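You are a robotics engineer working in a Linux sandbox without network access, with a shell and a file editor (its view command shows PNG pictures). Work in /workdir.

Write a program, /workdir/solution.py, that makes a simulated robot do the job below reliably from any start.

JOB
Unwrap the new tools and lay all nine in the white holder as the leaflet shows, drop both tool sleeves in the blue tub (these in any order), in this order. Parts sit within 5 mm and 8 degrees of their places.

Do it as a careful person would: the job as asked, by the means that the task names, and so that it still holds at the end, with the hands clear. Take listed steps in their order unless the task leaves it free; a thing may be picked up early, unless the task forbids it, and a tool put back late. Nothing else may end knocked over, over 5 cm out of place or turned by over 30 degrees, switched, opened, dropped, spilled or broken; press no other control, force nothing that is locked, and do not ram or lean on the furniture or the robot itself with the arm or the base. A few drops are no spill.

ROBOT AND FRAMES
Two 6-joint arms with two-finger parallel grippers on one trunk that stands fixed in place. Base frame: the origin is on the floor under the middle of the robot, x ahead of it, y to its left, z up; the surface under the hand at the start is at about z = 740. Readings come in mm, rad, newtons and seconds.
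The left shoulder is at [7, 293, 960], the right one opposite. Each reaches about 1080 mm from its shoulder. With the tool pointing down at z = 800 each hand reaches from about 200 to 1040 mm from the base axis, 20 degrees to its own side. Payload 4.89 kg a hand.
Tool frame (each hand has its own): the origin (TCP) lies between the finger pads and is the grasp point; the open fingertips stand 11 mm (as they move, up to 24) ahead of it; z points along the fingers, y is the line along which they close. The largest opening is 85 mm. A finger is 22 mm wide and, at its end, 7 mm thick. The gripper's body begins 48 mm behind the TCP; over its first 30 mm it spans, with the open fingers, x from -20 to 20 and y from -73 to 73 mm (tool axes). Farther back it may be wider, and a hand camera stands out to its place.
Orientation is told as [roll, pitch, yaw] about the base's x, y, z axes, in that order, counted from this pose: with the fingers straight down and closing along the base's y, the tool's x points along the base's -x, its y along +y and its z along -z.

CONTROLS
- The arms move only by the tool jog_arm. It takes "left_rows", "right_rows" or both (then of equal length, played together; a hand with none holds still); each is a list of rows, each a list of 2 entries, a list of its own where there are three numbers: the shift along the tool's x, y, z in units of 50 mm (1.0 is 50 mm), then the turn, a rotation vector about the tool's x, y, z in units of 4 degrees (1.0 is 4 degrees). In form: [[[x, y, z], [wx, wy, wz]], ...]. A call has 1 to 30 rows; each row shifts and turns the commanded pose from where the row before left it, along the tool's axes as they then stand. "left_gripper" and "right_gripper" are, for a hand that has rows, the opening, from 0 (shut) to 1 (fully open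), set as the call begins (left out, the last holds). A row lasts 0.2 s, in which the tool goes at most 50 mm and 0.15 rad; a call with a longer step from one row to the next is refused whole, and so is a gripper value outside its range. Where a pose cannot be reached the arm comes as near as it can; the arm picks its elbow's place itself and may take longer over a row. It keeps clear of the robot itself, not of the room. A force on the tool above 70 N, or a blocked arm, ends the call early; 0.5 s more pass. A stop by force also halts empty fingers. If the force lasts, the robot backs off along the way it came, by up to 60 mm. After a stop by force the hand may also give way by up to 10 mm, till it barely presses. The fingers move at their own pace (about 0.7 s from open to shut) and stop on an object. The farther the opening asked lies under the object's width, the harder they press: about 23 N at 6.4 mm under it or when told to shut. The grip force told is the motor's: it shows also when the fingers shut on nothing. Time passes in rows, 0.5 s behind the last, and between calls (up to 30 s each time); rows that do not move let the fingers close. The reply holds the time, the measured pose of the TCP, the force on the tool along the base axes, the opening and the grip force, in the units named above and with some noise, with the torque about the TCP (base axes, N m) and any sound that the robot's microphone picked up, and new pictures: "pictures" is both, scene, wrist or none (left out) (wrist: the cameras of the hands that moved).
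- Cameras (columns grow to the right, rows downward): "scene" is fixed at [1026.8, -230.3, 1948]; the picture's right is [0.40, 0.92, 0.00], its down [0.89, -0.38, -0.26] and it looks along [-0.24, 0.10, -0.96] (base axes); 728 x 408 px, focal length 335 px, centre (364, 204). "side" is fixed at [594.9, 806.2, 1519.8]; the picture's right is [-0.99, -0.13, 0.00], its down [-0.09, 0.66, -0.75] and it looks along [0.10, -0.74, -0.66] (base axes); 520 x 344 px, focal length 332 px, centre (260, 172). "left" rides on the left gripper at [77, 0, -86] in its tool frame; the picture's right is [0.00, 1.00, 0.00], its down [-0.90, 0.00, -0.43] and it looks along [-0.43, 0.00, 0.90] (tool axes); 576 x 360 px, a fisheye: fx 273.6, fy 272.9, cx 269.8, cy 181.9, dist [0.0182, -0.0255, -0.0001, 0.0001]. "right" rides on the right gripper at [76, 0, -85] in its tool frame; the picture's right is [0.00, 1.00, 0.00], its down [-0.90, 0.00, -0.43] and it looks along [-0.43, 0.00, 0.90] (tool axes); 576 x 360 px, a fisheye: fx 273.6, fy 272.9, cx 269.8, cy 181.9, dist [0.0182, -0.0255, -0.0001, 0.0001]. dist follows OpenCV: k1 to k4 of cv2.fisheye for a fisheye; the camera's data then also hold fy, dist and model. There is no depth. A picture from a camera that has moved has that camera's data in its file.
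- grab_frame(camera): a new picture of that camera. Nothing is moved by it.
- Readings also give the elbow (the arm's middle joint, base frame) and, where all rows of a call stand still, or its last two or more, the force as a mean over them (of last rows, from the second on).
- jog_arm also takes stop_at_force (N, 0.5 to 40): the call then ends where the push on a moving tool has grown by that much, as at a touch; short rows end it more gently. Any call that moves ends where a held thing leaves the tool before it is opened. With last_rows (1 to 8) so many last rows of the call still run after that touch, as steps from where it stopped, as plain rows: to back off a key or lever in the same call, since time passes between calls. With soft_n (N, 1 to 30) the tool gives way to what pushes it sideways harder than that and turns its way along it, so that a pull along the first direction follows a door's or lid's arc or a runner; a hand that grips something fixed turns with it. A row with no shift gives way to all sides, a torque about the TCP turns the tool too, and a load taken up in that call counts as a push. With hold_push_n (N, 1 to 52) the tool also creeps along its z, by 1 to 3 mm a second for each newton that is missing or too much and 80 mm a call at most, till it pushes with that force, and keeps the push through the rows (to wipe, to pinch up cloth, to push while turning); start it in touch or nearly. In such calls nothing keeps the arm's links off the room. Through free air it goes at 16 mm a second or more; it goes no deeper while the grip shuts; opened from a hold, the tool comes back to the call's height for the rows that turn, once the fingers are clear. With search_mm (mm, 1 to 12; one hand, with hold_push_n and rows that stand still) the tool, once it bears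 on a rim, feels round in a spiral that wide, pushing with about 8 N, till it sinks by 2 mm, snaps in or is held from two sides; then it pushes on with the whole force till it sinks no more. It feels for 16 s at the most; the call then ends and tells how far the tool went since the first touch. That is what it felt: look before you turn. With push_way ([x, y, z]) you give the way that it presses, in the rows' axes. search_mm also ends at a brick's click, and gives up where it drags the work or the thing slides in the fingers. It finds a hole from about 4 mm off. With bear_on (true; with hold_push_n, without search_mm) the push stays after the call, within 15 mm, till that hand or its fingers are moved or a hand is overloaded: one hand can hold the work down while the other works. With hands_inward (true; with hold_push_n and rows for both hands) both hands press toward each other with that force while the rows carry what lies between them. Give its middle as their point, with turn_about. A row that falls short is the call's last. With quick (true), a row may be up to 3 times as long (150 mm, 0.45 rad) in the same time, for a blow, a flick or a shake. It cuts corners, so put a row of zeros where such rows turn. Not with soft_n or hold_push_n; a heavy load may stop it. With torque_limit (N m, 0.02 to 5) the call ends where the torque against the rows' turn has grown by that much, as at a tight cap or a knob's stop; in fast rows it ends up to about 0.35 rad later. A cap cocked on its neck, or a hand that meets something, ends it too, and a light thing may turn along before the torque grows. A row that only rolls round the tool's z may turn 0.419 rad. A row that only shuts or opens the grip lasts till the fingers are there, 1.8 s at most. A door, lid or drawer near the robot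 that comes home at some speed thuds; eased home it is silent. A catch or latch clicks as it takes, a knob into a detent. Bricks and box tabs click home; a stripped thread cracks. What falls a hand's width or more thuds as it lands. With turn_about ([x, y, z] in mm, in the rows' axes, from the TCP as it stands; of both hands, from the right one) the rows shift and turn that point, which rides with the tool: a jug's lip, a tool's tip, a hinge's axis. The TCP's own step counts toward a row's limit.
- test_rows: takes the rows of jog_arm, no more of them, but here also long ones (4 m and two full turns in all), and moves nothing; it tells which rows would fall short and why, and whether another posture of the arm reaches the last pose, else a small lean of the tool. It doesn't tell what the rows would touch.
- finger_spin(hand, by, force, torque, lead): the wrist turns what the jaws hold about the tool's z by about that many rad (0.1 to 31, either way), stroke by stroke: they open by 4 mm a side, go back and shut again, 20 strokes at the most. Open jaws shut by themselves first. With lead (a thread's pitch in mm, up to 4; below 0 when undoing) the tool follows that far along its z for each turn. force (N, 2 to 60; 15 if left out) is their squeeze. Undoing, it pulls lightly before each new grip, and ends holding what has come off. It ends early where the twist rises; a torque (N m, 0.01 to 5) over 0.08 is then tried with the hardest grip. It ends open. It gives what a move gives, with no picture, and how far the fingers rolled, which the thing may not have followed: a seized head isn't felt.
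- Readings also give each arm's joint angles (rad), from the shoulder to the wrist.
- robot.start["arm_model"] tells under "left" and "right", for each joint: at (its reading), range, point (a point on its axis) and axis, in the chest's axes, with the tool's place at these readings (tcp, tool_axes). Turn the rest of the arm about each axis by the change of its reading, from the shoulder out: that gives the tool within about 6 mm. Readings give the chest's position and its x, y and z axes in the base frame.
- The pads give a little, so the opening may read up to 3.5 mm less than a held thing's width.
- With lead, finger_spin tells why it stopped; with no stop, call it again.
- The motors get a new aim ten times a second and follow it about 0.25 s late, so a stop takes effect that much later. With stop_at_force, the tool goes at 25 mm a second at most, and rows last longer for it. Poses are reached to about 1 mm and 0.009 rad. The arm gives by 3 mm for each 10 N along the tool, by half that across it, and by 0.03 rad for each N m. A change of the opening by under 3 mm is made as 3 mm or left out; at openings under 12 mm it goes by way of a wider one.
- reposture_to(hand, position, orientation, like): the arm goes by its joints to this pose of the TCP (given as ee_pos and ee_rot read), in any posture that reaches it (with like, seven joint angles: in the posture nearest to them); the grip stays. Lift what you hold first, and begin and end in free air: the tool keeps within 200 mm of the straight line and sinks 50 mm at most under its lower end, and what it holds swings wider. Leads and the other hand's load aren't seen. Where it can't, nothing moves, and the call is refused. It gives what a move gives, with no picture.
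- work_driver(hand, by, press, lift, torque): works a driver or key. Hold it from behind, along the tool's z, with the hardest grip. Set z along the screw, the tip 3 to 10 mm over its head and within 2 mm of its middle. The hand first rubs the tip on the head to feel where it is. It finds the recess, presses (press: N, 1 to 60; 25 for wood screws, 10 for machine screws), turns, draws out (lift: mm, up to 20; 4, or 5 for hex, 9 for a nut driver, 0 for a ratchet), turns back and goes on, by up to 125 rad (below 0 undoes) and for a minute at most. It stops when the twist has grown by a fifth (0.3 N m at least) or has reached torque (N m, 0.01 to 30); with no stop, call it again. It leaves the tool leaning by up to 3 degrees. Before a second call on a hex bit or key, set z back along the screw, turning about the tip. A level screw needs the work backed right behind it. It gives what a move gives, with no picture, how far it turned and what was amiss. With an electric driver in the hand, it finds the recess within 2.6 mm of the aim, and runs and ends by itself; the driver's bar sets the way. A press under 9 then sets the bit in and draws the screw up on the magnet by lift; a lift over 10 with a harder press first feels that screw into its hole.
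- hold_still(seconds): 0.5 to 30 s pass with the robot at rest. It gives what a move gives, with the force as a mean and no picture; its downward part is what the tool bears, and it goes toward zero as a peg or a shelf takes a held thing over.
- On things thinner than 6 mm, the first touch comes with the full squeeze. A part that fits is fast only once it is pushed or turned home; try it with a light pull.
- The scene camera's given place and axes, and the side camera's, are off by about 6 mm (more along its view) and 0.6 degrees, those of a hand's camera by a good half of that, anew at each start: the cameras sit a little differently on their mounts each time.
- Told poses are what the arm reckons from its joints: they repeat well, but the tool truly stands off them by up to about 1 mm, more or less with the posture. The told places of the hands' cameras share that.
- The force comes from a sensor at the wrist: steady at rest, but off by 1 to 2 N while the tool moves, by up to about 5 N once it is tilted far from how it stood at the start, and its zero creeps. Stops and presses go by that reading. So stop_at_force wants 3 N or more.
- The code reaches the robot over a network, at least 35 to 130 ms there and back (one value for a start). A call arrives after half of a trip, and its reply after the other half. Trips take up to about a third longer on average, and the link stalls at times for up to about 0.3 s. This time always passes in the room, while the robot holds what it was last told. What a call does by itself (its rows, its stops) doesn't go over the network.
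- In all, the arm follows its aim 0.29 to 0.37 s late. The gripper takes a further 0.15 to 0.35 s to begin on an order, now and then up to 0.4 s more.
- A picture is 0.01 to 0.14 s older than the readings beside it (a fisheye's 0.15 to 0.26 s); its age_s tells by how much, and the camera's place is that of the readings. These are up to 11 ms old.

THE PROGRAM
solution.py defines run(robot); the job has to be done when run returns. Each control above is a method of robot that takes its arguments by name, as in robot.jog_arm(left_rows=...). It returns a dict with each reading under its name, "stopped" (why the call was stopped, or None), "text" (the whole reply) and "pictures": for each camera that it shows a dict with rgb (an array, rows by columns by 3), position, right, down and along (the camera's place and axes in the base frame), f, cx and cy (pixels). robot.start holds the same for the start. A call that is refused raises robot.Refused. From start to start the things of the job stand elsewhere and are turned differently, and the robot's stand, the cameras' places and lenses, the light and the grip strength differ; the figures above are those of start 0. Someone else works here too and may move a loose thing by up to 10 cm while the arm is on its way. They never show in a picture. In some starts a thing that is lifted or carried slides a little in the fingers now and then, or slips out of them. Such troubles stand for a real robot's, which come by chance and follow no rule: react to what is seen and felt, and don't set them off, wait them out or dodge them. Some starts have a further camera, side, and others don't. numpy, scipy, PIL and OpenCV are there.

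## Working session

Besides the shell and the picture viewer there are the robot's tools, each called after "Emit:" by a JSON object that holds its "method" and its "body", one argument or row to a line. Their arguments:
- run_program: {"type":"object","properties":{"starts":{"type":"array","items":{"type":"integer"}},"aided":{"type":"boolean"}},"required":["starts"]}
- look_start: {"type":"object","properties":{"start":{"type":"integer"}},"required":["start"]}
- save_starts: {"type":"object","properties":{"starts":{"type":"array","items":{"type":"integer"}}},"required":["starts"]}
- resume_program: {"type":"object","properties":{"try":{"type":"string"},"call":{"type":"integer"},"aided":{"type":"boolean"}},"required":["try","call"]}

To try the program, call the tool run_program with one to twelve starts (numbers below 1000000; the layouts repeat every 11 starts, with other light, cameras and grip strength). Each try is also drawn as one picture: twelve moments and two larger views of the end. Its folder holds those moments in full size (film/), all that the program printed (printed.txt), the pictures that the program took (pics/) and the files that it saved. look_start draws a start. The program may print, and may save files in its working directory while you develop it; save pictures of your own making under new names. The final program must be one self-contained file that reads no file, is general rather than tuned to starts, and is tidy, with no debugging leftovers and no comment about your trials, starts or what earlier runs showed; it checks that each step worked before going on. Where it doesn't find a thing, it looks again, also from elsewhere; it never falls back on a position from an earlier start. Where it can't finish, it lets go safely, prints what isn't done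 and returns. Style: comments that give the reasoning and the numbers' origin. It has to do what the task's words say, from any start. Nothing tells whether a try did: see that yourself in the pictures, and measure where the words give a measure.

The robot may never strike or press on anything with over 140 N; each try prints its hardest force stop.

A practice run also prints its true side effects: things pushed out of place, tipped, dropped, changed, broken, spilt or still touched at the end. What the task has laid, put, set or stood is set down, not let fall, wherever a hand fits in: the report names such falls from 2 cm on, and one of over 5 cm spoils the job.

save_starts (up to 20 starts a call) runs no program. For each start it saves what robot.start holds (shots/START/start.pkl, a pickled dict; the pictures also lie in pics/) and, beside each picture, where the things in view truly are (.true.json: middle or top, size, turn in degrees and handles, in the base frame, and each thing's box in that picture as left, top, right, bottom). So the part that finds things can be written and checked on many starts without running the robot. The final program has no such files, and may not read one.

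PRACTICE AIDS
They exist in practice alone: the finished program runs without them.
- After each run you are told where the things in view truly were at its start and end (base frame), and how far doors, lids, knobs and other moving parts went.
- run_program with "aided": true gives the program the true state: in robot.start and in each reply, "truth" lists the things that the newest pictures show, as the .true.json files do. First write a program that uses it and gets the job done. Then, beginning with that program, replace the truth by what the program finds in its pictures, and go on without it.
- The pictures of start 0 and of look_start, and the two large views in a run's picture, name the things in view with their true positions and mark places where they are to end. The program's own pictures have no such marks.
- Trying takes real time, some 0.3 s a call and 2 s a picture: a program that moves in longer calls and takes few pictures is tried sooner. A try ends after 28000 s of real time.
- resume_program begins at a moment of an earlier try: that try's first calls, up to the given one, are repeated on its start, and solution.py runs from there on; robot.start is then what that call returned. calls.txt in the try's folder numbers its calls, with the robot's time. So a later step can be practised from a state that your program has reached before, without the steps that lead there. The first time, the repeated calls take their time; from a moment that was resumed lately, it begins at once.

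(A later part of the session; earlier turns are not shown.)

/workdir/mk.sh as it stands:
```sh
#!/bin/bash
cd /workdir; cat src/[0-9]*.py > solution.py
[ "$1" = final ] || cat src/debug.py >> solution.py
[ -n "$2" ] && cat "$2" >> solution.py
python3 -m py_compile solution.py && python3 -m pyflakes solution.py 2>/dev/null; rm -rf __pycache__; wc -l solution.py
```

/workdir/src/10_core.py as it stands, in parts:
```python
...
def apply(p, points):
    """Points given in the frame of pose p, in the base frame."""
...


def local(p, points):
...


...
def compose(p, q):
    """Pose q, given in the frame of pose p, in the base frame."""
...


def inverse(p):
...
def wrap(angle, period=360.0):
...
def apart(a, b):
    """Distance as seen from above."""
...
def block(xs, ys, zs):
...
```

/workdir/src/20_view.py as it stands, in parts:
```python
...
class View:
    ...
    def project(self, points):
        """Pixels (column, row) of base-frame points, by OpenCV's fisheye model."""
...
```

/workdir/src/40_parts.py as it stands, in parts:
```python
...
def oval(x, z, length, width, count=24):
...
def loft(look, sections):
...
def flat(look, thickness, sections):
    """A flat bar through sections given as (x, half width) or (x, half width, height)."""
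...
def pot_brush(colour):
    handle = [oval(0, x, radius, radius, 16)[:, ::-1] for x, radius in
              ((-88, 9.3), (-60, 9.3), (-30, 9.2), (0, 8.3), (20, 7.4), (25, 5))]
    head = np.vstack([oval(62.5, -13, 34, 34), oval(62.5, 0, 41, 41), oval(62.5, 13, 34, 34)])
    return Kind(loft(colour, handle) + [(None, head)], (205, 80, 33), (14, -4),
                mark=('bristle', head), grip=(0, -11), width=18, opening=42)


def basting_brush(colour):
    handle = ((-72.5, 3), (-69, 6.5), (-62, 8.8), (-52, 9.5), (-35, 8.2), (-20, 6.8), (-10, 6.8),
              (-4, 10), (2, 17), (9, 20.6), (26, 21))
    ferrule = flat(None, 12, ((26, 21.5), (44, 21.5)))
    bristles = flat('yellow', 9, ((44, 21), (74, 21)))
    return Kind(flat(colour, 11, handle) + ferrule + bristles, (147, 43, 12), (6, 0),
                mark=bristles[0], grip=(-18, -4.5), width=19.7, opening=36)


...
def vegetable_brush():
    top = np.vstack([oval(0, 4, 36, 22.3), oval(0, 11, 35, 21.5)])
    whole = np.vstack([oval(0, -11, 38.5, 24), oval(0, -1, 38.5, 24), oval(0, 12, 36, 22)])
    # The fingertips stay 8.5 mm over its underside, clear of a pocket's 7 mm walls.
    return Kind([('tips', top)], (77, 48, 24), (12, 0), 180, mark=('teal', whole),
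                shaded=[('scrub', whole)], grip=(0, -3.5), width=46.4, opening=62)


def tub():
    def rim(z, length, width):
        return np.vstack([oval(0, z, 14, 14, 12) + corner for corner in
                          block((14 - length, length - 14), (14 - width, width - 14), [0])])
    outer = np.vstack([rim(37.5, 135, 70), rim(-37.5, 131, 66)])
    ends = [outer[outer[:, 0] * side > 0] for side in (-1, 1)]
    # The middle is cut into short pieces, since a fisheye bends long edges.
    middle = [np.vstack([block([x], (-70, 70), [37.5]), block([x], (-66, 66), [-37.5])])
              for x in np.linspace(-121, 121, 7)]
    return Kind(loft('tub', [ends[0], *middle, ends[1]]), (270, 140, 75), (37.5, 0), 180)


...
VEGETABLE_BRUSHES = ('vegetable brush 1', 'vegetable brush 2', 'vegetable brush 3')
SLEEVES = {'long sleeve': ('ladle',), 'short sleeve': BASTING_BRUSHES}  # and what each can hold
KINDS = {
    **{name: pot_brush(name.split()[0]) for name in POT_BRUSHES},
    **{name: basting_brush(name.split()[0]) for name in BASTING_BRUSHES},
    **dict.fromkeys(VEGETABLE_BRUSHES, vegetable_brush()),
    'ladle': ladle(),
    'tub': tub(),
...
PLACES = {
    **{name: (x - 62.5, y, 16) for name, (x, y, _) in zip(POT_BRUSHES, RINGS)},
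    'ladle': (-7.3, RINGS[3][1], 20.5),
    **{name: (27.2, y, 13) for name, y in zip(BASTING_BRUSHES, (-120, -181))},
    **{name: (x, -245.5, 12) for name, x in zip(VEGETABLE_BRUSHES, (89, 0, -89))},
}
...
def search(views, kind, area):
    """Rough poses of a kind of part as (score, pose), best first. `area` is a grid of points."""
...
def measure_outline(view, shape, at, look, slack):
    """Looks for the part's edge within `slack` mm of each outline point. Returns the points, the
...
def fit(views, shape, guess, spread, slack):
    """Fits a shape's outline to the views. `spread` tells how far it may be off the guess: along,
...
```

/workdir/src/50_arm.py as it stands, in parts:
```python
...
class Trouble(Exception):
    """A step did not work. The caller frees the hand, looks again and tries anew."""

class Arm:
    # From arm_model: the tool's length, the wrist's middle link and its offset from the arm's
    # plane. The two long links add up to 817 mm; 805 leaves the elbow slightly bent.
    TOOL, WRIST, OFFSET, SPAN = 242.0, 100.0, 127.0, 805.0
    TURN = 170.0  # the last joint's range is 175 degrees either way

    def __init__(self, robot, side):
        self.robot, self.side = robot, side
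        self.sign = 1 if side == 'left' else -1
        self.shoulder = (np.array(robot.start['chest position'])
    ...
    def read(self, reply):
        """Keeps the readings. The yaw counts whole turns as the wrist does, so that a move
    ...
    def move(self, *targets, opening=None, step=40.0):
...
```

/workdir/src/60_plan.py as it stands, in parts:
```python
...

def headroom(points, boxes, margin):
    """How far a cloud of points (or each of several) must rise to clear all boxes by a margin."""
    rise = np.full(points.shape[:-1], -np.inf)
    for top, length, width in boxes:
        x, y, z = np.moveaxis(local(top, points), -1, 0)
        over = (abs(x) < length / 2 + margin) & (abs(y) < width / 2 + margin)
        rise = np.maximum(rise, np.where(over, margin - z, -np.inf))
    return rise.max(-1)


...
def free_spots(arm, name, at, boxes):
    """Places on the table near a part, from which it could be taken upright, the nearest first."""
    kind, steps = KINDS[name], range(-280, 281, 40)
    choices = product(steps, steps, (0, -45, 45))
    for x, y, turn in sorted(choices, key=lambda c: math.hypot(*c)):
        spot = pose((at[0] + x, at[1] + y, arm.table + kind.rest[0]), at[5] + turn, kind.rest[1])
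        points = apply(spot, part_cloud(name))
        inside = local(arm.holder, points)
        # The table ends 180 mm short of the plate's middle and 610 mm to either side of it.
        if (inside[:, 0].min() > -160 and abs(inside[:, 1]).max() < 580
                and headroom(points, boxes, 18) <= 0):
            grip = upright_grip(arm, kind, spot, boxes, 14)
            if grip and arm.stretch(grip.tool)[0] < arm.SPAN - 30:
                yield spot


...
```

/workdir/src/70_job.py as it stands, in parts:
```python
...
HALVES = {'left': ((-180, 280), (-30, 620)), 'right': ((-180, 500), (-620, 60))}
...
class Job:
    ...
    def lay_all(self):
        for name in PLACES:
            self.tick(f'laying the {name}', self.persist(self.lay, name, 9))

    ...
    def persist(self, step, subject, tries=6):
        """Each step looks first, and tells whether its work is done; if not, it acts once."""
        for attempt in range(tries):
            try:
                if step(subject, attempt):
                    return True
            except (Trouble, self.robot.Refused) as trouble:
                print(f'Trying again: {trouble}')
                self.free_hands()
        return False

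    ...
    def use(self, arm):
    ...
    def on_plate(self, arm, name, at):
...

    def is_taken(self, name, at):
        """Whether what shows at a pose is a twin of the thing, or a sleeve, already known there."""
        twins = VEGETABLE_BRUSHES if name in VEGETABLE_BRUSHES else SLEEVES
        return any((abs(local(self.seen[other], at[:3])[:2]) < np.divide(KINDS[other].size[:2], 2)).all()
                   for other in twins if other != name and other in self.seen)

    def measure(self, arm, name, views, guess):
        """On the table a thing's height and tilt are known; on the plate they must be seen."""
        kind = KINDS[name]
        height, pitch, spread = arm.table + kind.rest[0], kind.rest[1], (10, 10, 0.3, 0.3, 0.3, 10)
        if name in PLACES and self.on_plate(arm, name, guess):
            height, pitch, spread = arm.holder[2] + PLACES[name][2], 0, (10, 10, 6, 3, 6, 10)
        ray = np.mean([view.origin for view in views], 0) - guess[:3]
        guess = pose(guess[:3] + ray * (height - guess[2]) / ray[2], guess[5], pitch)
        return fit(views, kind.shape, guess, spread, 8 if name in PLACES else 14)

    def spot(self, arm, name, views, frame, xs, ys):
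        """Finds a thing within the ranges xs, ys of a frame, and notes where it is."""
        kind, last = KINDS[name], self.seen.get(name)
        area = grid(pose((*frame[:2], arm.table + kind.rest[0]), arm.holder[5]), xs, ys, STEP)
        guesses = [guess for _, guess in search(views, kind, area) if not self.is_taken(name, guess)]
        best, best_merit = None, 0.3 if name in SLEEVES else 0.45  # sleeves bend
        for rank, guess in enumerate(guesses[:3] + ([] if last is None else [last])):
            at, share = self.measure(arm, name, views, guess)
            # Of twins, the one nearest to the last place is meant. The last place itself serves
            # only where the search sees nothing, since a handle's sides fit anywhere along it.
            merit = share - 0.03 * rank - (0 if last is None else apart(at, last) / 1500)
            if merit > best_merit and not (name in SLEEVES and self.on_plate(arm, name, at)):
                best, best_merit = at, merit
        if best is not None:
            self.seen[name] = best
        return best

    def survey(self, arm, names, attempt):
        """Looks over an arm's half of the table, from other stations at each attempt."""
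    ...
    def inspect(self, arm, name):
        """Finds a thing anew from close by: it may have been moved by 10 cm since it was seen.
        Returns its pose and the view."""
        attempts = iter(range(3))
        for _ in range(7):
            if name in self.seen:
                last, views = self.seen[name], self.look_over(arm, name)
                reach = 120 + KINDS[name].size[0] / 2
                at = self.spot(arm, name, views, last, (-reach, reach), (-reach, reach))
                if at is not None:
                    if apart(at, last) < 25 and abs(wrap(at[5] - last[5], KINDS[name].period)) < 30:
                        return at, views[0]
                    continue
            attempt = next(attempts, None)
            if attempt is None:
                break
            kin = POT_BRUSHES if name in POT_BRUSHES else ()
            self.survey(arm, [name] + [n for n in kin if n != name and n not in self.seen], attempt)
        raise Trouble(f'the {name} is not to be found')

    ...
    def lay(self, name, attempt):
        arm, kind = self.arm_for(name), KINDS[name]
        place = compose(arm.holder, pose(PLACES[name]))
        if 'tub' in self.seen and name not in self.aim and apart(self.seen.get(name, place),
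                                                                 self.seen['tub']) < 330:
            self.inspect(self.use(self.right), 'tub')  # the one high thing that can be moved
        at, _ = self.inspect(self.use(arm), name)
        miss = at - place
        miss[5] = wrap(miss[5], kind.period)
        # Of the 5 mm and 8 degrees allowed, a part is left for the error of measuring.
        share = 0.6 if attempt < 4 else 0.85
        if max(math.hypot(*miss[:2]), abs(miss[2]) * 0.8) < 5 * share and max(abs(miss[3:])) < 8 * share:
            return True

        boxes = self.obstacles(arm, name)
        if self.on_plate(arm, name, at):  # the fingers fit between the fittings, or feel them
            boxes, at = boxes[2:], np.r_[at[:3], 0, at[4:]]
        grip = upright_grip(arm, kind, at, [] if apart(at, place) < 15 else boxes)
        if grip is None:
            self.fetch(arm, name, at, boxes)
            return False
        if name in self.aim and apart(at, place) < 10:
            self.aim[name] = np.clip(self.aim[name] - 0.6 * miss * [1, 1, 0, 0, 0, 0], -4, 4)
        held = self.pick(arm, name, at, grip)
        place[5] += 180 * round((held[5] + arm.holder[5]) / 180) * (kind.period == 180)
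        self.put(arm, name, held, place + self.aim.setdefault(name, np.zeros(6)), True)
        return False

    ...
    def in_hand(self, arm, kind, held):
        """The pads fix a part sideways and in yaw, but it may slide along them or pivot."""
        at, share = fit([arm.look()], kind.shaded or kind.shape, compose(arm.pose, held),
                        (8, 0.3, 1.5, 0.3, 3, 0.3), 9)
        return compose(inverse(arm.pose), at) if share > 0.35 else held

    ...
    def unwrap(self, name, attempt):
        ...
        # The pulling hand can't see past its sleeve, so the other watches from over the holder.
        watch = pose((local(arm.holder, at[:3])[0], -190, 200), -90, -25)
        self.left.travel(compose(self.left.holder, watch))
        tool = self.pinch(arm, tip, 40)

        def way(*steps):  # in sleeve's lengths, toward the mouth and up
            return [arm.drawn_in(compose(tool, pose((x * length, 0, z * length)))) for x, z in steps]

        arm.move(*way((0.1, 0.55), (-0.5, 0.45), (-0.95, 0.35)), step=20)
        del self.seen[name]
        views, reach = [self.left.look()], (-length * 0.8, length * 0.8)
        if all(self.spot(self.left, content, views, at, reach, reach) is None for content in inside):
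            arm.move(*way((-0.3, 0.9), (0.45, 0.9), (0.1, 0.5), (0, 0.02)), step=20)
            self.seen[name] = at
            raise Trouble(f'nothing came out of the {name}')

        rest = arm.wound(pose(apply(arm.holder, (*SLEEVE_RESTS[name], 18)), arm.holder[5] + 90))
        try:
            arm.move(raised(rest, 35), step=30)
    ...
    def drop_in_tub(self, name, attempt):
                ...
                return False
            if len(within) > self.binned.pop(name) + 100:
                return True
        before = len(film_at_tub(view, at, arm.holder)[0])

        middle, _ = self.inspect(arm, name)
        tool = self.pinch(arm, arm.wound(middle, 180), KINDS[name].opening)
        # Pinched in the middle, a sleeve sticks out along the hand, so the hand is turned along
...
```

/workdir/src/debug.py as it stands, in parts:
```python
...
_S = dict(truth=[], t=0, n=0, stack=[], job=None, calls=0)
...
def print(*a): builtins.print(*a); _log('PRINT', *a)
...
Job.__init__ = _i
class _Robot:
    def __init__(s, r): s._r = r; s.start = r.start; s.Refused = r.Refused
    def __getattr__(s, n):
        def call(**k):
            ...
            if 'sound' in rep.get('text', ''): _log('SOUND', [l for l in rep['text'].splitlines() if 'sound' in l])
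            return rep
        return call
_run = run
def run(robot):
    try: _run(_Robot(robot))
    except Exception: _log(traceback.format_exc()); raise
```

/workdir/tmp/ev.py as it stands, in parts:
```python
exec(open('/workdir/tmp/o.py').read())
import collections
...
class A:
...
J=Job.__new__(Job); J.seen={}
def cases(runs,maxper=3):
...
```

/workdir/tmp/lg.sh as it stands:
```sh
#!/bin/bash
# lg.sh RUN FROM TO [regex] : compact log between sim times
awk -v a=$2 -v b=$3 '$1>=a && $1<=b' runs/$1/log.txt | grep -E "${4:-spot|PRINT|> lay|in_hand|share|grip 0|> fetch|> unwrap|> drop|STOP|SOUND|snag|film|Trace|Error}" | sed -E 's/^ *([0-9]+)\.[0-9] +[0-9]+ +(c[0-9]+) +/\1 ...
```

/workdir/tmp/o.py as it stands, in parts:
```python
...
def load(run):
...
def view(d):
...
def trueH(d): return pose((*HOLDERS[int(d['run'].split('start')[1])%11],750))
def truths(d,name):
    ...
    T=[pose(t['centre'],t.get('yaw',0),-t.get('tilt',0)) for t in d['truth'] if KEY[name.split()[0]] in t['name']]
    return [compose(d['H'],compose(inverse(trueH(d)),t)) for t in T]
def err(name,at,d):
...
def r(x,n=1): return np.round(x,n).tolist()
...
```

View /workdir/tmp/a.png

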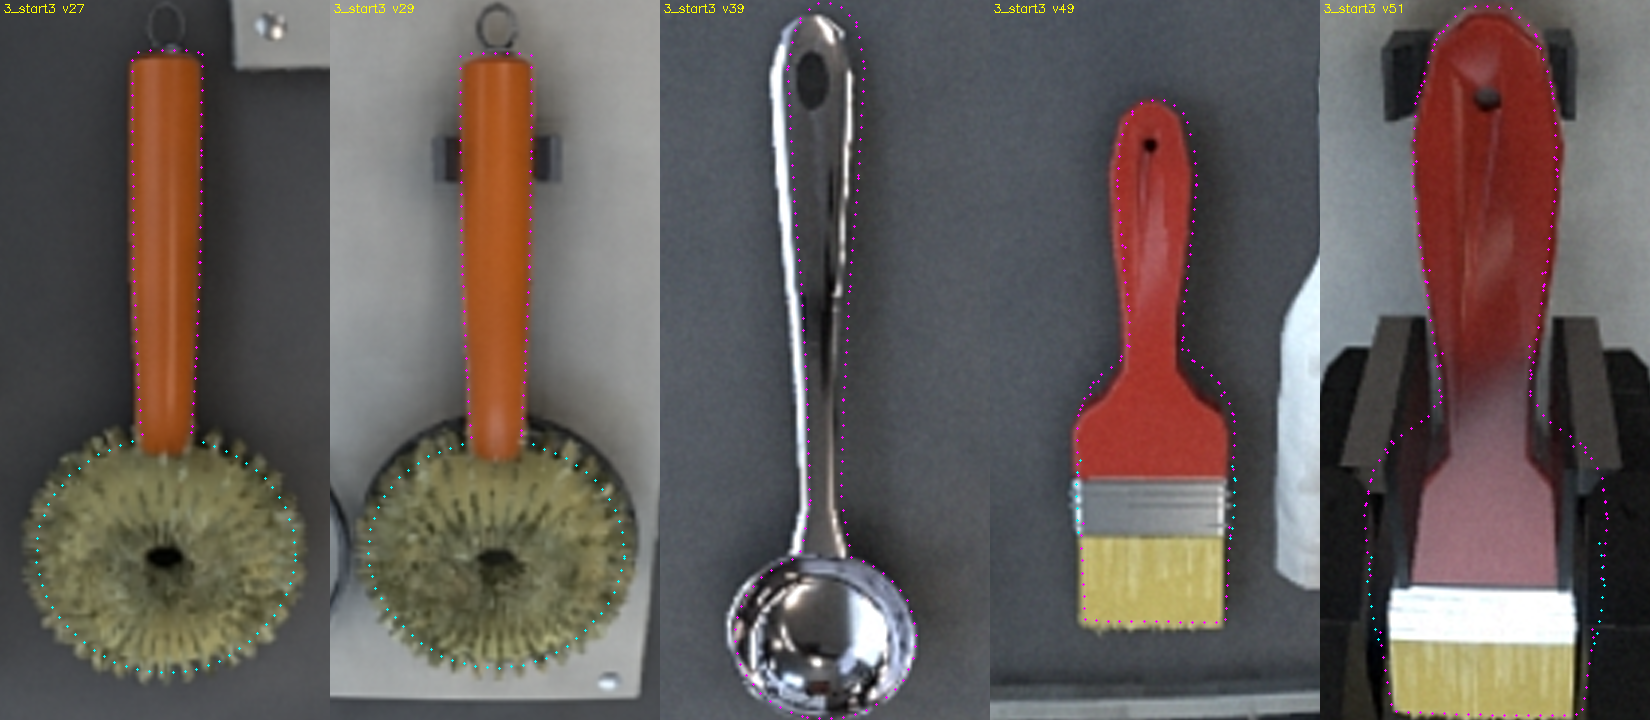

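View /workdir/tmp/b.png

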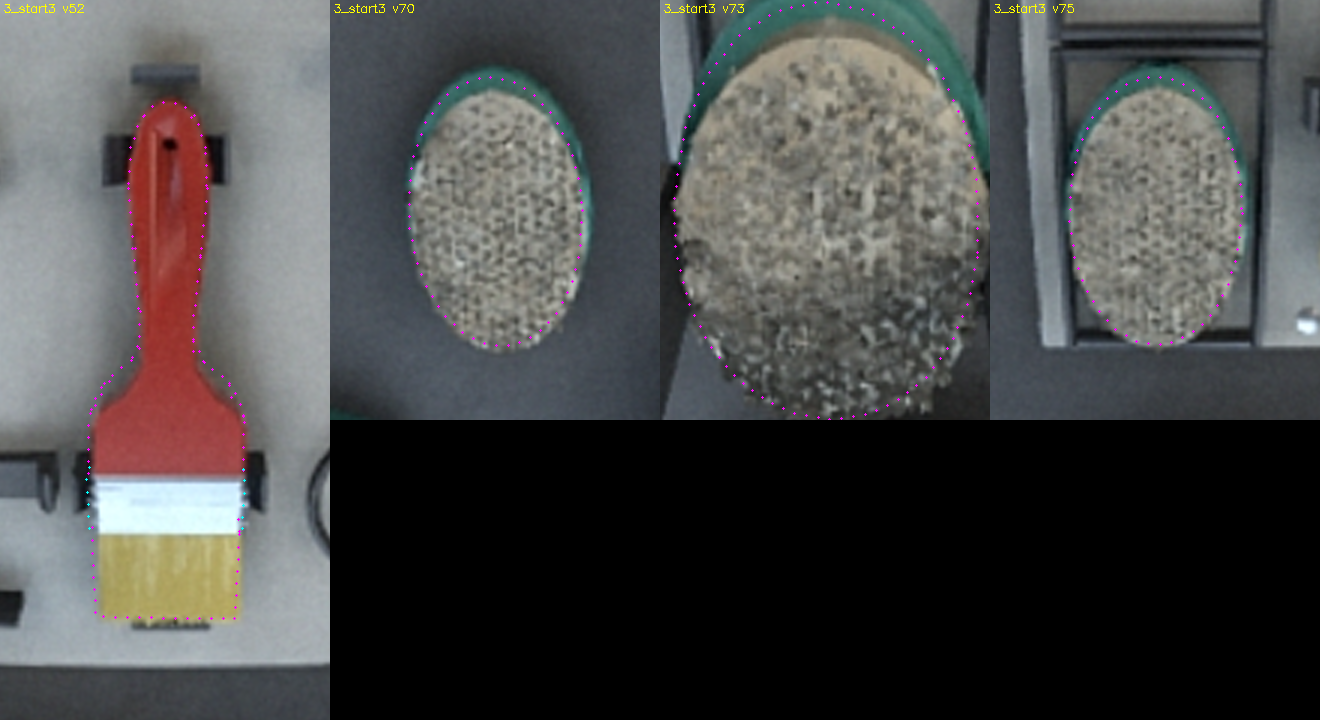

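```bash
cd /workdir && python3 - <<'E'
p='tmp/o.py'; s=open(p).read()
s=s.replace("    return [compose(d['H'],compose(inverse(trueH(d)),t)) for t in T]","    c=(30,135 if d['hand']=='left' else -170,0); off=apply(d['H'],c)-apply(trueH(d),c)\n    return [t+np.r_[off,0,0,0] for t in T]")
open(p,'w').write(s)
E
cat > tmp/shape.py <<'E'
exec(open('/workdir/tmp/ev.py').read().split("if __name__")[0])
def sdist(v,shape,at,look,px):
    best=np.full(len(px),1e9)
    for own,c in shape:
        if own!=look: continue
        P=v.project(apply(at,c)); P=P[cv2.convexHull(P.astype(np.float32),returnPoints=False)[:,0]]
        S=np.roll(P,-1,0)-P; L=np.linalg.norm(S,axis=1); ok=L>1e-3; N=S[ok,::-1]*[1,-1]/L[ok,None]
        best=np.minimum(best,(px@N.T-(P[ok]*N).sum(1)).max(1))
    return best
def calib(C,build,p0,sig,iters=4):
    p0=np.array(p0,float); p=p0.copy(); sig=np.broadcast_to(sig,p0.shape)
    for it in range(iters):
        M=[]
        for name,vs,t in C:
            sh=build(p,name)
            for v in vs:
                # sideways and yaw are taken from the picture, the rest from the truth
                at,_=fit([v],sh,t,(0.01,3,0.01,0.01,0.01,1),4)
                for look in {l for l,_ in sh if l}:
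                    _,px,_,_=measure_outline(v,sh,at,look,5 if it<2 else 2.5)
                    M.append((name,v,at,look,px,np.linalg.norm(at[:3]-v.origin)/v.picture['f']))
        def res(q):
            B={n:build(q,n) for n in {m[0] for m in M}}
            e=np.concatenate([sdist(v,B[n],at,look,px)*sc for n,v,at,look,px,sc in M])
            return np.r_[np.sign(e)*np.sqrt(np.log1p(e**2))*np.sqrt(600/len(e)),(q-p0)/sig]
        s=least_squares(res,p,max_nfev=6,diff_step=None,x_scale=sig); p=s.x
    print('cost',r(s.cost,1)); return p
runs=[r_.split('/')[-1] for p in sys.argv[1].split(',') for r_ in sorted(glob.glob(f'/workdir/runs/{p}_start*'))]
ALL=[(n,m,[view(d) for d in recs],t) for n,m,recs,t in cases(runs,int(sys.argv[2])) if abs(wrap(t[4]-KINDS[n].rest[1]*(m=='table')))<2.5 and any(w in n for w in sys.argv[3:])]
def sel(word,modes): return [(n,vs,t) for n,m,vs,t in ALL if word in n and m in modes]
if 'basting' in sys.argv:
    def b(p,name):
        col=name.split()[0]
        h=((p[0],3),(-69,p[1]),(-62,p[2]),(-52,p[3]),(-35,p[4]),(-20,p[5]),(-6,p[6]),(p[7],10),(p[8],17),(p[9],p[10]),(26,p[10]))
        return flat(col,p[11],h)+flat(None,12,((26,21.5),(44,21.5)))+flat('yellow',p[12],((44,p[13]),(p[14],p[13])))
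    print('basting',r(calib(sel('basting',('table','plate','hand')),b,[-72.5,6.5,8.8,9.5,8.2,6.8,6.8,1,7,12.5,20.5,9,9,21,74],2)))
if 'pot' in sys.argv:
    def b(p,name):
        k=KINDS[name]
        return loft(name.split()[0],[oval(0,x,r_,r_,16)[:,::-1]+[0,0,p[6]] for x,r_ in ((p[0],p[1]),(-60,p[2]),(-30,p[3]),(0,p[4]),(20,p[5]),(25,5))])+[k.shape[-1]]
    print('pot',r(calib(sel('pot',('table','plate','hand')),b,[-88,9.3,9.3,9.2,8.3,7.4,0],2)))
if 'veg' in sys.argv:
    b=lambda p,name:[('tips',np.vstack([oval(0,*p[:3]),oval(0,*p[3:])]))]
    print('veg top',r(calib(sel('veg',('table','plate')),b,[8,35,22.3,13,35,21.5],3)))
    b=lambda p,name:[('scrub',np.vstack([oval(0,*p[:3]),oval(0,*p[3:6]),oval(0,*p[6:])]))]
    print('veg whole',r(calib(sel('veg',('hand',)),b,[-11,38.5,24,-1,38.5,24,12,36,22],2)))
if 'tub' in sys.argv:
    def b(p,name):
        def rim(z,l,w): return np.vstack([oval(0,z,14,14,12)+c for c in block((14-l,l-14),(14-w,w-14),[0])])
        outer=np.vstack([rim(p[0],p[1],p[2]),rim(-37.5,p[3],p[4])]); ends=[outer[outer[:,0]*s>0] for s in (-1,1)]
        mid=[np.vstack([block([x],(-p[2],p[2]),[p[0]]),block([x],(-p[4],p[4]),[-37.5])]) for x in np.linspace(-118,118,7)]
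        return loft('tub',[ends[0],*mid,ends[1]])
    print('tub',r(calib(sel('tub',('table',)),b,[37.5,135,70,131,66],4)))
if 'ladle' in sys.argv:
    X=(-108.5,-103,-90,-60,-30,0,30,49)
    def b(p,name):
        h=[(p[0],3,p[9])]+[(x,w,z) for x,w,z in zip(X[1:],p[1:8],p[9:16])]
        return flat('steel',3,h)+[('steel',np.vstack([oval(p[8],z,q,q) for z,q in ((p[16],p[17]),(-11,p[18]),(-19,10))]))]
    print('ladle',r(calib(sel('ladle',('table','plate','hand')),b,[-108.5,7.8,10,8.5,6.4,5,4.5,7.8,75.5,17.5,17,14.5,10.5,6,0.5,-3,-2,28.3,23],2)))
E
time python3 tmp/shape.py 013 3 basting pot veg tub
```

```text
cost 83.2
basting [-73.6, 7.1, 9.4, 10.4, 9.0, 7.4, 7.8, -0.9, 6.1, 12.2, 21.1, 6.9, 8.7, 20.6, 76.2]
cost 46.2
pot [-86.3, 8.8, 9.7, 9.0, 8.3, 7.7, 0.6]
cost 71.0
veg top [11.2, 34.8, 22.5, 12.1, 35.4, 22.1]
cost 167.7
veg whole [-8.8, 37.0, 26.4, -1.3, 39.3, 23.6, 14.6, 37.3, 24.3]
cost 81.6
tub [42.6, 133.0, 70.5, 135.2, 66.3]
real	0m48.558s
user	0m52.204s
sys	0m2.115s
```

```bash
cd /workdir && python3 - <<'E'
p='src/40_parts.py'; s=open(p).read()
def rep(a,b):
    global s
    assert a in s, a
    s=s.replace(a,b)
rep("((-88, 9.3), (-60, 9.3), (-30, 9.2), (0, 8.3), (20, 7.4), (25, 5))]","((-86, 8.9), (-60, 9.6), (-30, 9.1), (0, 8.4), (20, 7.7), (25, 5))]")
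rep("""    handle = ((-72.5, 3), (-69, 6.5), (-62, 8.8), (-52, 9.5), (-35, 8.2), (-20, 6.8), (-10, 6.8),
              (-4, 10), (2, 17), (9, 20.6), (26, 21))""","""    handle = ((-73.6, 3), (-69, 7.1), (-62, 9.4), (-52, 10.4), (-35, 9), (-20, 7.4), (-6, 7.8),
              (-1, 10), (6, 17), (12, 21), (26, 21))""")
rep("flat('yellow', 9, ((44, 21), (74, 21)))","flat('yellow', 9, ((44, 20.6), (76, 20.6)))")
rep("flat(colour, 11, handle)","flat(colour, 7, handle)")
rep("top = np.vstack([oval(0, 4, 36, 22.3), oval(0, 11, 35, 21.5)])","top = oval(0, 12, 35.3, 22.4)")
rep("oval(0, -11, 38.5, 24), oval(0, -1, 38.5, 24), oval(0, 12, 36, 22)","oval(0, -9, 37, 25), oval(0, -1, 39, 24), oval(0, 14, 37, 24)")
rep("rim(37.5, 135, 70), rim(-37.5, 131, 66)","rim(42, 133.5, 70), rim(-37.5, 133.5, 66)")
rep("block([x], (-70, 70), [37.5])","block([x], (-70, 70), [42])")
rep("np.linspace(-121, 121, 7)","np.linspace(-119, 119, 7)")
open(p,'w').write(s)
p='src/70_job.py'; s=open(p).read()
rep("(10, 10, 6, 3, 6, 10)","(10, 10, 5, 1.5, 2, 10)")
open(p,'w').write(s)
E
python3 tmp/ev.py 013 | grep -v -E "long|short"; grep -h "fit_holder" runs/013_start*/log.txt | awk 'NR%2==0' | cut -c20-150;  tmp/lg.sh 013_start3 1216 1245 'feel|> pick|grip'
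```

```text
cream     hand  n  6 mean [-0.2, 0.5, 0.1, -0.0, -0.3, -0.4] sd [0.4, 0.2, 0.5, 0.0, 0.3, 0.2] maxxy 1.0 share 0.92 0.94
cream     plate n  6 mean [-1.2, 0.6, 1.3, 0.1, 1.4, -0.5] sd [0.4, 0.3, 0.3, 0.1, 3.4, 0.2] maxxy 1.8 share 0.86 0.9
cream     table n  2 mean [0.0, 0.2, 0.0, 0.0, -0.0, -0.4] sd [0.1, 0.5, 0.1, 0.0, 0.0, 0.4] maxxy 0.7 share 0.81 0.87
ladle     table n  3 mean [-0.1, -1.3, 0.0, 0.0, -0.0, -0.0] sd [0.1, 0.2, 0.0, 0.0, 0.0, 0.4] maxxy 1.6 share 0.62 0.65
pot       hand  n  9 mean [-0.7, -0.1, -0.4, -0.0, -0.2, 0.0] sd [0.4, 0.3, 0.5, 0.0, 0.5, 0.3] maxxy 1.4 share 0.94 0.95
pot       plate n 18 mean [-0.1, -0.2, 2.0, -0.1, 0.1, 0.0] sd [0.5, 0.3, 0.6, 0.0, 0.1, 0.2] maxxy 1.1 share 0.93 0.96
pot       table n  9 mean [-0.5, 0.3, 0.0, -0.0, 0.0, 0.1] sd [0.5, 0.2, 0.0, 0.0, 0.0, 0.2] maxxy 1.5 share 0.84 0.96
red       hand  n  7 mean [1.8, 0.2, -0.7, -0.0, -0.7, -0.1] sd [0.3, 0.3, 0.2, 0.0, 0.2, 0.3] maxxy 2.3 share 0.93 0.96
red       plate n  9 mean [-0.1, 0.5, 1.7, -0.0, 0.9, -0.1] sd [0.2, 0.2, 0.4, 0.1, 0.2, 0.2] maxxy 1.1 share 0.92 0.93
red       table n  6 mean [-0.5, -0.5, 0.0, -0.0, 0.0, -0.6] sd [0.6, 0.7, 0.0, 0.0, 0.0, 0.6] maxxy 2.0 share 0.59 0.86
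tub       table n  6 mean [0.4, -1.1, 0.7, -0.1, -0.0, -0.3] sd [1.9, 0.9, 0.0, 0.1, 0.0, 0.2] maxxy 3.1 share 0.9 0.94
vegetable hand  n 27 mean [0.4, -0.0, 0.7, -0.0, 0.4, 0.0] sd [0.7, 0.2, 0.8, 0.0, 0.6, 0.1] maxxy 2.1 share 0.34 0.51
vegetable plate n 25 mean [-0.3, -0.0, -0.9, 0.0, 0.5, -0.5] sd [0.4, 0.3, 0.4, 0.3, 0.4, 0.3] maxxy 1.3 share 0.83 0.88
vegetable table n 16 mean [-0.0, 0.0, -0.0, -0.0, 0.0, -0.6] sd [0.5, 0.4, 0.0, 0.0, 0.0, 0.3] maxxy 1.1 share 0.8 0.97
 < fit_holder ([704.6, -62.9, 749.1, 0.0, 0.0, -0.0],[0.2, 0.7, -2.5, 0.3, 0.1, 0.4],785)
 < fit_holder ([706.7, -64.2, 749.6, 0.0, 0.0, -0.2],[-0.1, -0.5, -10.3, 0.0, -0.1, -0.2],716)
 < fit_holder ([756.3, 136.3, 747.9, 0.0, 0.0, 0.2],[1.3, 3.8, -2.4, -0.3, 0.2, 0.0],803)
 < fit_holder ([755.3, 137.2, 749.0, 0.0, 0.0, -0.3],[4.3, 2.2, 4.0, 0.1, -0.4, 0.1],677)
 < fit_holder ([655.3, -12.6, 749.2, 0.0, 0.0, 0.1],[0.5, 2.7, -3.1, -0.1, -0.0, -0.0],798)
 < fit_holder ([657.6, -12.4, 749.4, 0.0, 0.0, -0.4],[-2.5, 0.9, -2.5, -0.1, 0.1, 0.1],703)
1216 c854 > pick right veg 3 [1058.5,-386.6,751,0,0,49.1] grip[1049.2,-397.4,764.4,0,-40,49.1]
1223 c856 feel [1049.2,-397.4,764.4,0,-40,49.1] at [1049.2,-397.5,781.2,-0.3,-39.7,49.1] left 16.80
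1224 c857 grip 77.50 -> 77.2
1229 c861 > pick right veg 3 [1058.1,-386.5,751,0,0,49] grip[1050.4,-395.3,766.2,0,-32,49]
1236 c863 feel [1050.4,-395.3,766.2,0,-32,49] at [1050.2,-394.9,766.1,0.3,-32.1,49.2] left 0.48
1238 c864 grip 0 -> 47.2
```

```bash
cd /workdir && python3 - <<'E'
def rep(a,b):
    global s
    assert a in s, a
    s=s.replace(a,b)
p='src/50_arm.py'; s=open(p).read()
rep('''class Arm:
''','''class Missing(Trouble):
    """A thing was not seen from anywhere, so that trying again is of no use."""


class Arm:
''')
open(p,'w').write(s)

p='src/60_plan.py'; s=open(p).read()
rep('''def headroom(''','''def on_free_top(holder, points, margin=0.0):
    """Which points lie over the work table, or over the side table short of the bin on it, and
    not over the leaflet. The edges were measured from the holder, which is screwed to the table."""
    x, y, _ = local(holder, points).T
    table = (x < 600 - margin) & (abs(y) < 610 - margin)
    side_table = (x < 70 - margin) & (-1150 < y) & (y < -615 - margin)
    leaflet = (x > 250 - margin) & (abs(y - 270) < 215 + margin)
    return (x > margin - 180) & (table | side_table) & ~leaflet


def headroom(''')
rep('''        inside = local(arm.holder, points)
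        # The table ends 180 mm short of the plate's middle and 610 mm to either side of it.
        if (inside[:, 0].min() > -160 and abs(inside[:, 1]).max() < 580
                and headroom(points, boxes, 18) <= 0):
''','''        if on_free_top(arm.holder, points, 25).all() and headroom(points, boxes, 18) <= 0:
''')
open(p,'w').write(s)

p='src/70_job.py'; s=open(p).read()
rep('''            except (Trouble, self.robot.Refused) as trouble:
                print(f'Trying again: {trouble}')
''','''            except Missing as trouble:
                print(f'Going on without it: {trouble}')
                break
            except (Trouble, self.robot.Refused) as trouble:
                print(f'Trying again: {trouble}')
''')
rep("self.persist(self.lay, name, 9)","self.persist(self.lay, name, 7)")
a=s.index("    def is_taken("); b=s.index("    def measure(")
s=s[:a]+'''    def may_be(self, arm, name, at):
        """Whether what shows at a pose can be that thing: it is not a twin or a sleeve already
        known there, nor the leaflet's print, nor the holder before the thing was taken to it."""
        kin = VEGETABLE_BRUSHES if name in VEGETABLE_BRUSHES else SLEEVES
        for other in kin:
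            if other != name and other in self.seen:
                if (abs(local(self.seen[other], at[:3])) < np.divide(KINDS[other].size, 2)).all():
                    return False
        return (on_free_top(arm.holder, at[:3], -15)
                and (name in self.aim or name == 'tub' or not self.on_plate(arm, name, at)))

'''+s[b:]
rep("guesses = [guess for _, guess in search(views, kind, area) if not self.is_taken(name, guess)]","guesses = [guess for _, guess in search(views, kind, area) if self.may_be(arm, name, guess)]")
rep("if merit > best_merit and not (name in SLEEVES and self.on_plate(arm, name, at)):","if merit > best_merit:")
rep("fit(views, kind.shape, guess, spread, 8 if name in PLACES else 14)","fit(views, kind.shape, guess, spread, 8 if name in PLACES else 18)")
rep("raise Trouble(f'the {name} is not to be found')","raise Missing(f'the {name} is not to be found')")
rep('''        if max(math.hypot(*miss[:2]), abs(miss[2]) * 0.8) < 5 * share and max(abs(miss[3:])) < 8 * share:
            return True
''','''        if math.hypot(*miss[:2]) < 5 * share and abs(miss[2]) < 5 and max(abs(miss[3:])) < 8 * share:
            return True
''')
rep("(8, 0.3, 1.5, 0.3, 3, 0.3), 9)","(8, 0.3, 1, 0.3, 1, 0.3), 9)")
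rep("if share > 0.35 else held","if share > 0.25 else held")
rep('''        arm.move(*way((0.1, 0.55), (-0.5, 0.45), (-0.95, 0.35)), step=20)
''','''        rise = ((0.1, 0.55),) if 'ladle' in inside else ((0.2, 0.6), (0.6, 1.05), (-0.1, 0.9))
        arm.move(*way(*rise, (-0.55, 0.47), (-0.95, 0.35)), step=20)
''')
rep("arm.move(*way((-0.3, 0.9), (0.45, 0.9), (0.1, 0.5), (0, 0.02)), step=20)","arm.move(*way((-0.3, 1.0), (0.3, 1.3), (1.1, 1.3), (0.85, 1.0), (0.2, 0.65), (-0.1, 0.02)), step=20)")
rep('''            if len(within) > self.binned.pop(name) + 100:
                return True
''','''            if len(within) > self.binned.pop(name) + 100:
                return True
            self.survey(arm, [name], 1)  # it may lie right on the other sleeve, or outside
            if name not in self.seen:
                return len(within) > 100
''')
open(p,'w').write(s)
E
cat > tmp/t_false.py <<'E'
exec(open('/workdir/tmp/ev.py').read().split("if __name__")[0])
for run in [r_.split('/')[-1] for p in sys.argv[1].split(',') for r_ in sorted(glob.glob(f'/workdir/runs/{p}_start*'))]:
    D=load(run); S=[d for d in D if d['stack']==['survey']][:5]; vs=[view(d) for d in S]; arm=A(S[0]); J.seen={}; J.aim={}
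    out=[]
    for name in [*SLEEVES,'tub',*list(PLACES)[3:]]:
        log=[]
        def m(arm,name,views,g):
            at,sh=Job.measure(J,arm,name,views,g); T=[t for d in S for t in truths(d,name)]
            log.append((round(sh,2),'T' if T and min(apart(t,at) for t in T)<12 else 'f')); return at,sh
        J.measure=m; at=J.spot(arm,name,vs,arm.holder,*HALVES['right']); del J.measure
        out.append(name[:5]+':'+','.join(f'{s}{k}' for s,k in log)+('' if at is not None else '-'))
    print(run[4:],' '.join(out))
E
python3 tmp/t_false.py 013; python3 tmp/t_plan.py 2>&1 | tail -12 | cut -c1-200
```

```text
start0 long :0.71T,0.24f,0.43f short:0.93T tub:0.87T,0.25f,0.37f ladle:0.35f,0.32f,0.36f- red b:0.94T,0.33f cream:0.26f- veget:0.9T,0.92T,0.93T veget:0.92T,0.93T veget:0.93T
start3 long :0.46T,0.22f,0.29f short:0.64T tub:0.5f,0.75T,0.16f ladle:0.38f,0.35f,0.36f- red b:0.94T cream:0.87T,0.12f,0.26f veget:0.98T,0.95T,0.82T veget:0.95T,0.82T veget:0.82T
start9 long :0.51T,0.26f,0.3f short:0.73T,0.5f tub:0.57T,0.09f,0.09f ladle:0.43f,0.24f,0.39f- red b:0.86T cream:0.11f,0.31f,0.34f- veget:0.91T,0.88T,0.97T veget:0.91T,0.88T veget:0.88T
0 vegetable brush 1 [ 941. -345.  175.] FETCH (array([ 932., -344.,  769.,    0.,  -24.,   -5.]), 62, array([-40.,   0.,   0.])) 0.0
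0 vegetable brush 3 [1063. -536.   40.] FETCH (array([1052., -545.,  765.,   -0.,  -40.,   40.]), 62, array([-160.,    0.,    0.])) 0.2
2 vegetable brush 1 [1008. -242.  -53.] FETCH (array([1005., -244.,  763.,    0.,  -16.,   37.]), 85, array([-80., -40.,   0.])) 0.1
3 vegetable brush 2 [1024. -260.  102.] FETCH (array([1020., -261.,  763.,    0.,  -16.,   12.]), 85, array([-120.,    0.,    0.])) 0.1
3 vegetable brush 3 [1056. -389. -134.] FETCH (array([1048., -397.,  767.,    0.,  -32.,   46.]), 62, array([-120.,    0.,    0.])) 0.1
4 vegetable brush 1 [ 929. -277.  167.] FETCH (array([ 929., -277.,  763.,    0.,    0.,   77.]), 85, array([  0., -40.,   0.])) 0.0
5 vegetable brush 3 [ 968. -370.  175.] FETCH (array([ 965., -370.,  770.,    0.,   -8.,   -5.]), 62, array([-40.,   0.,   0.])) 0.0
6 vegetable brush 1 [1041. -552.  174.] FETCH (array([1032., -551.,  769.,   -0.,  -24.,   -6.]), 62, array([-160.,    0.,   45.])) 0.1
6 vegetable brush 2 [1004. -437.  172.] FETCH (array([1001., -437.,  770.,    0.,   -8.,   -8.]), 62, array([-80.,   0.,   0.])) 0.0
7 vegetable brush 1 [1046. -199.  -36.] FETCH (array([1040., -207.,  760.,    0.,   40., -126.]), 85, array([-160.,    0.,   45.])) 0.2
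7 vegetable brush 2 [1021. -314.  174.] FETCH (array([1015., -313.,  770.,    0.,  -16.,   -6.]), 62, array([-120.,   80.,    0.])) 0.1
10 vegetable brush 2 [ 913. -248. -164.] FETCH (array([ 913., -248.,  763.,    0.,    0.,  -74.]), 85, array([  0., -40.,   0.])) 0.0
```

```bash
cd /workdir && python3 - <<'E'
def rep(a,b):
    global s
    assert a in s, a
    s=s.replace(a,b)
p='src/70_job.py'; s=open(p).read()
rep("8 if name in PLACES else 18)","8 if name in PLACES else kind.size[1] / 5)")
rep("0.3 if name in SLEEVES else 0.45","0.3 if name in SLEEVES else 0.5")
open(p,'w').write(s)
p='src/debug.py'; s=open(p).read()
rep("            return rep\n","            if _S['t'] > _LIMIT[0] or time.time() - _T0 > _LIMIT[1]: raise _Abort()\n            return rep\n")
rep("class _Robot:","_LIMIT = [1300, 3300]\nclass _Abort(BaseException): pass\nclass _Robot:")
rep("    except Exception: _log","    except _Abort: print('ABORT', _S['stack'], _S.get('subject'))\n    except Exception: _log")
open(p,'w').write(s)
E
python3 tmp/t_false.py 013 | cut -c1-130; ./mk.sh
```

```text
start0 long :0.72T,0.27f,0.39f short:0.93T tub:0.87T,0.26f,0.36f ladle:0.35f,0.32f,0.36f- red b:0.94T,0.33f cream:0.26f- veget:0.9
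start3 long :0.46T,0.19f,0.29f short:0.63T tub:0.51f,0.75T,0.35f ladle:0.38f,0.35f,0.36f- red b:0.94T cream:0.87T,0.12f,0.26f vege
start9 long :0.52T,0.25f,0.28f short:0.72T,0.5f tub:0.59T,0.18f,0.11f ladle:0.43f,0.24f,0.39f- red b:0.86T cream:0.11f,0.31f,0.34f
1475 solution.py
```

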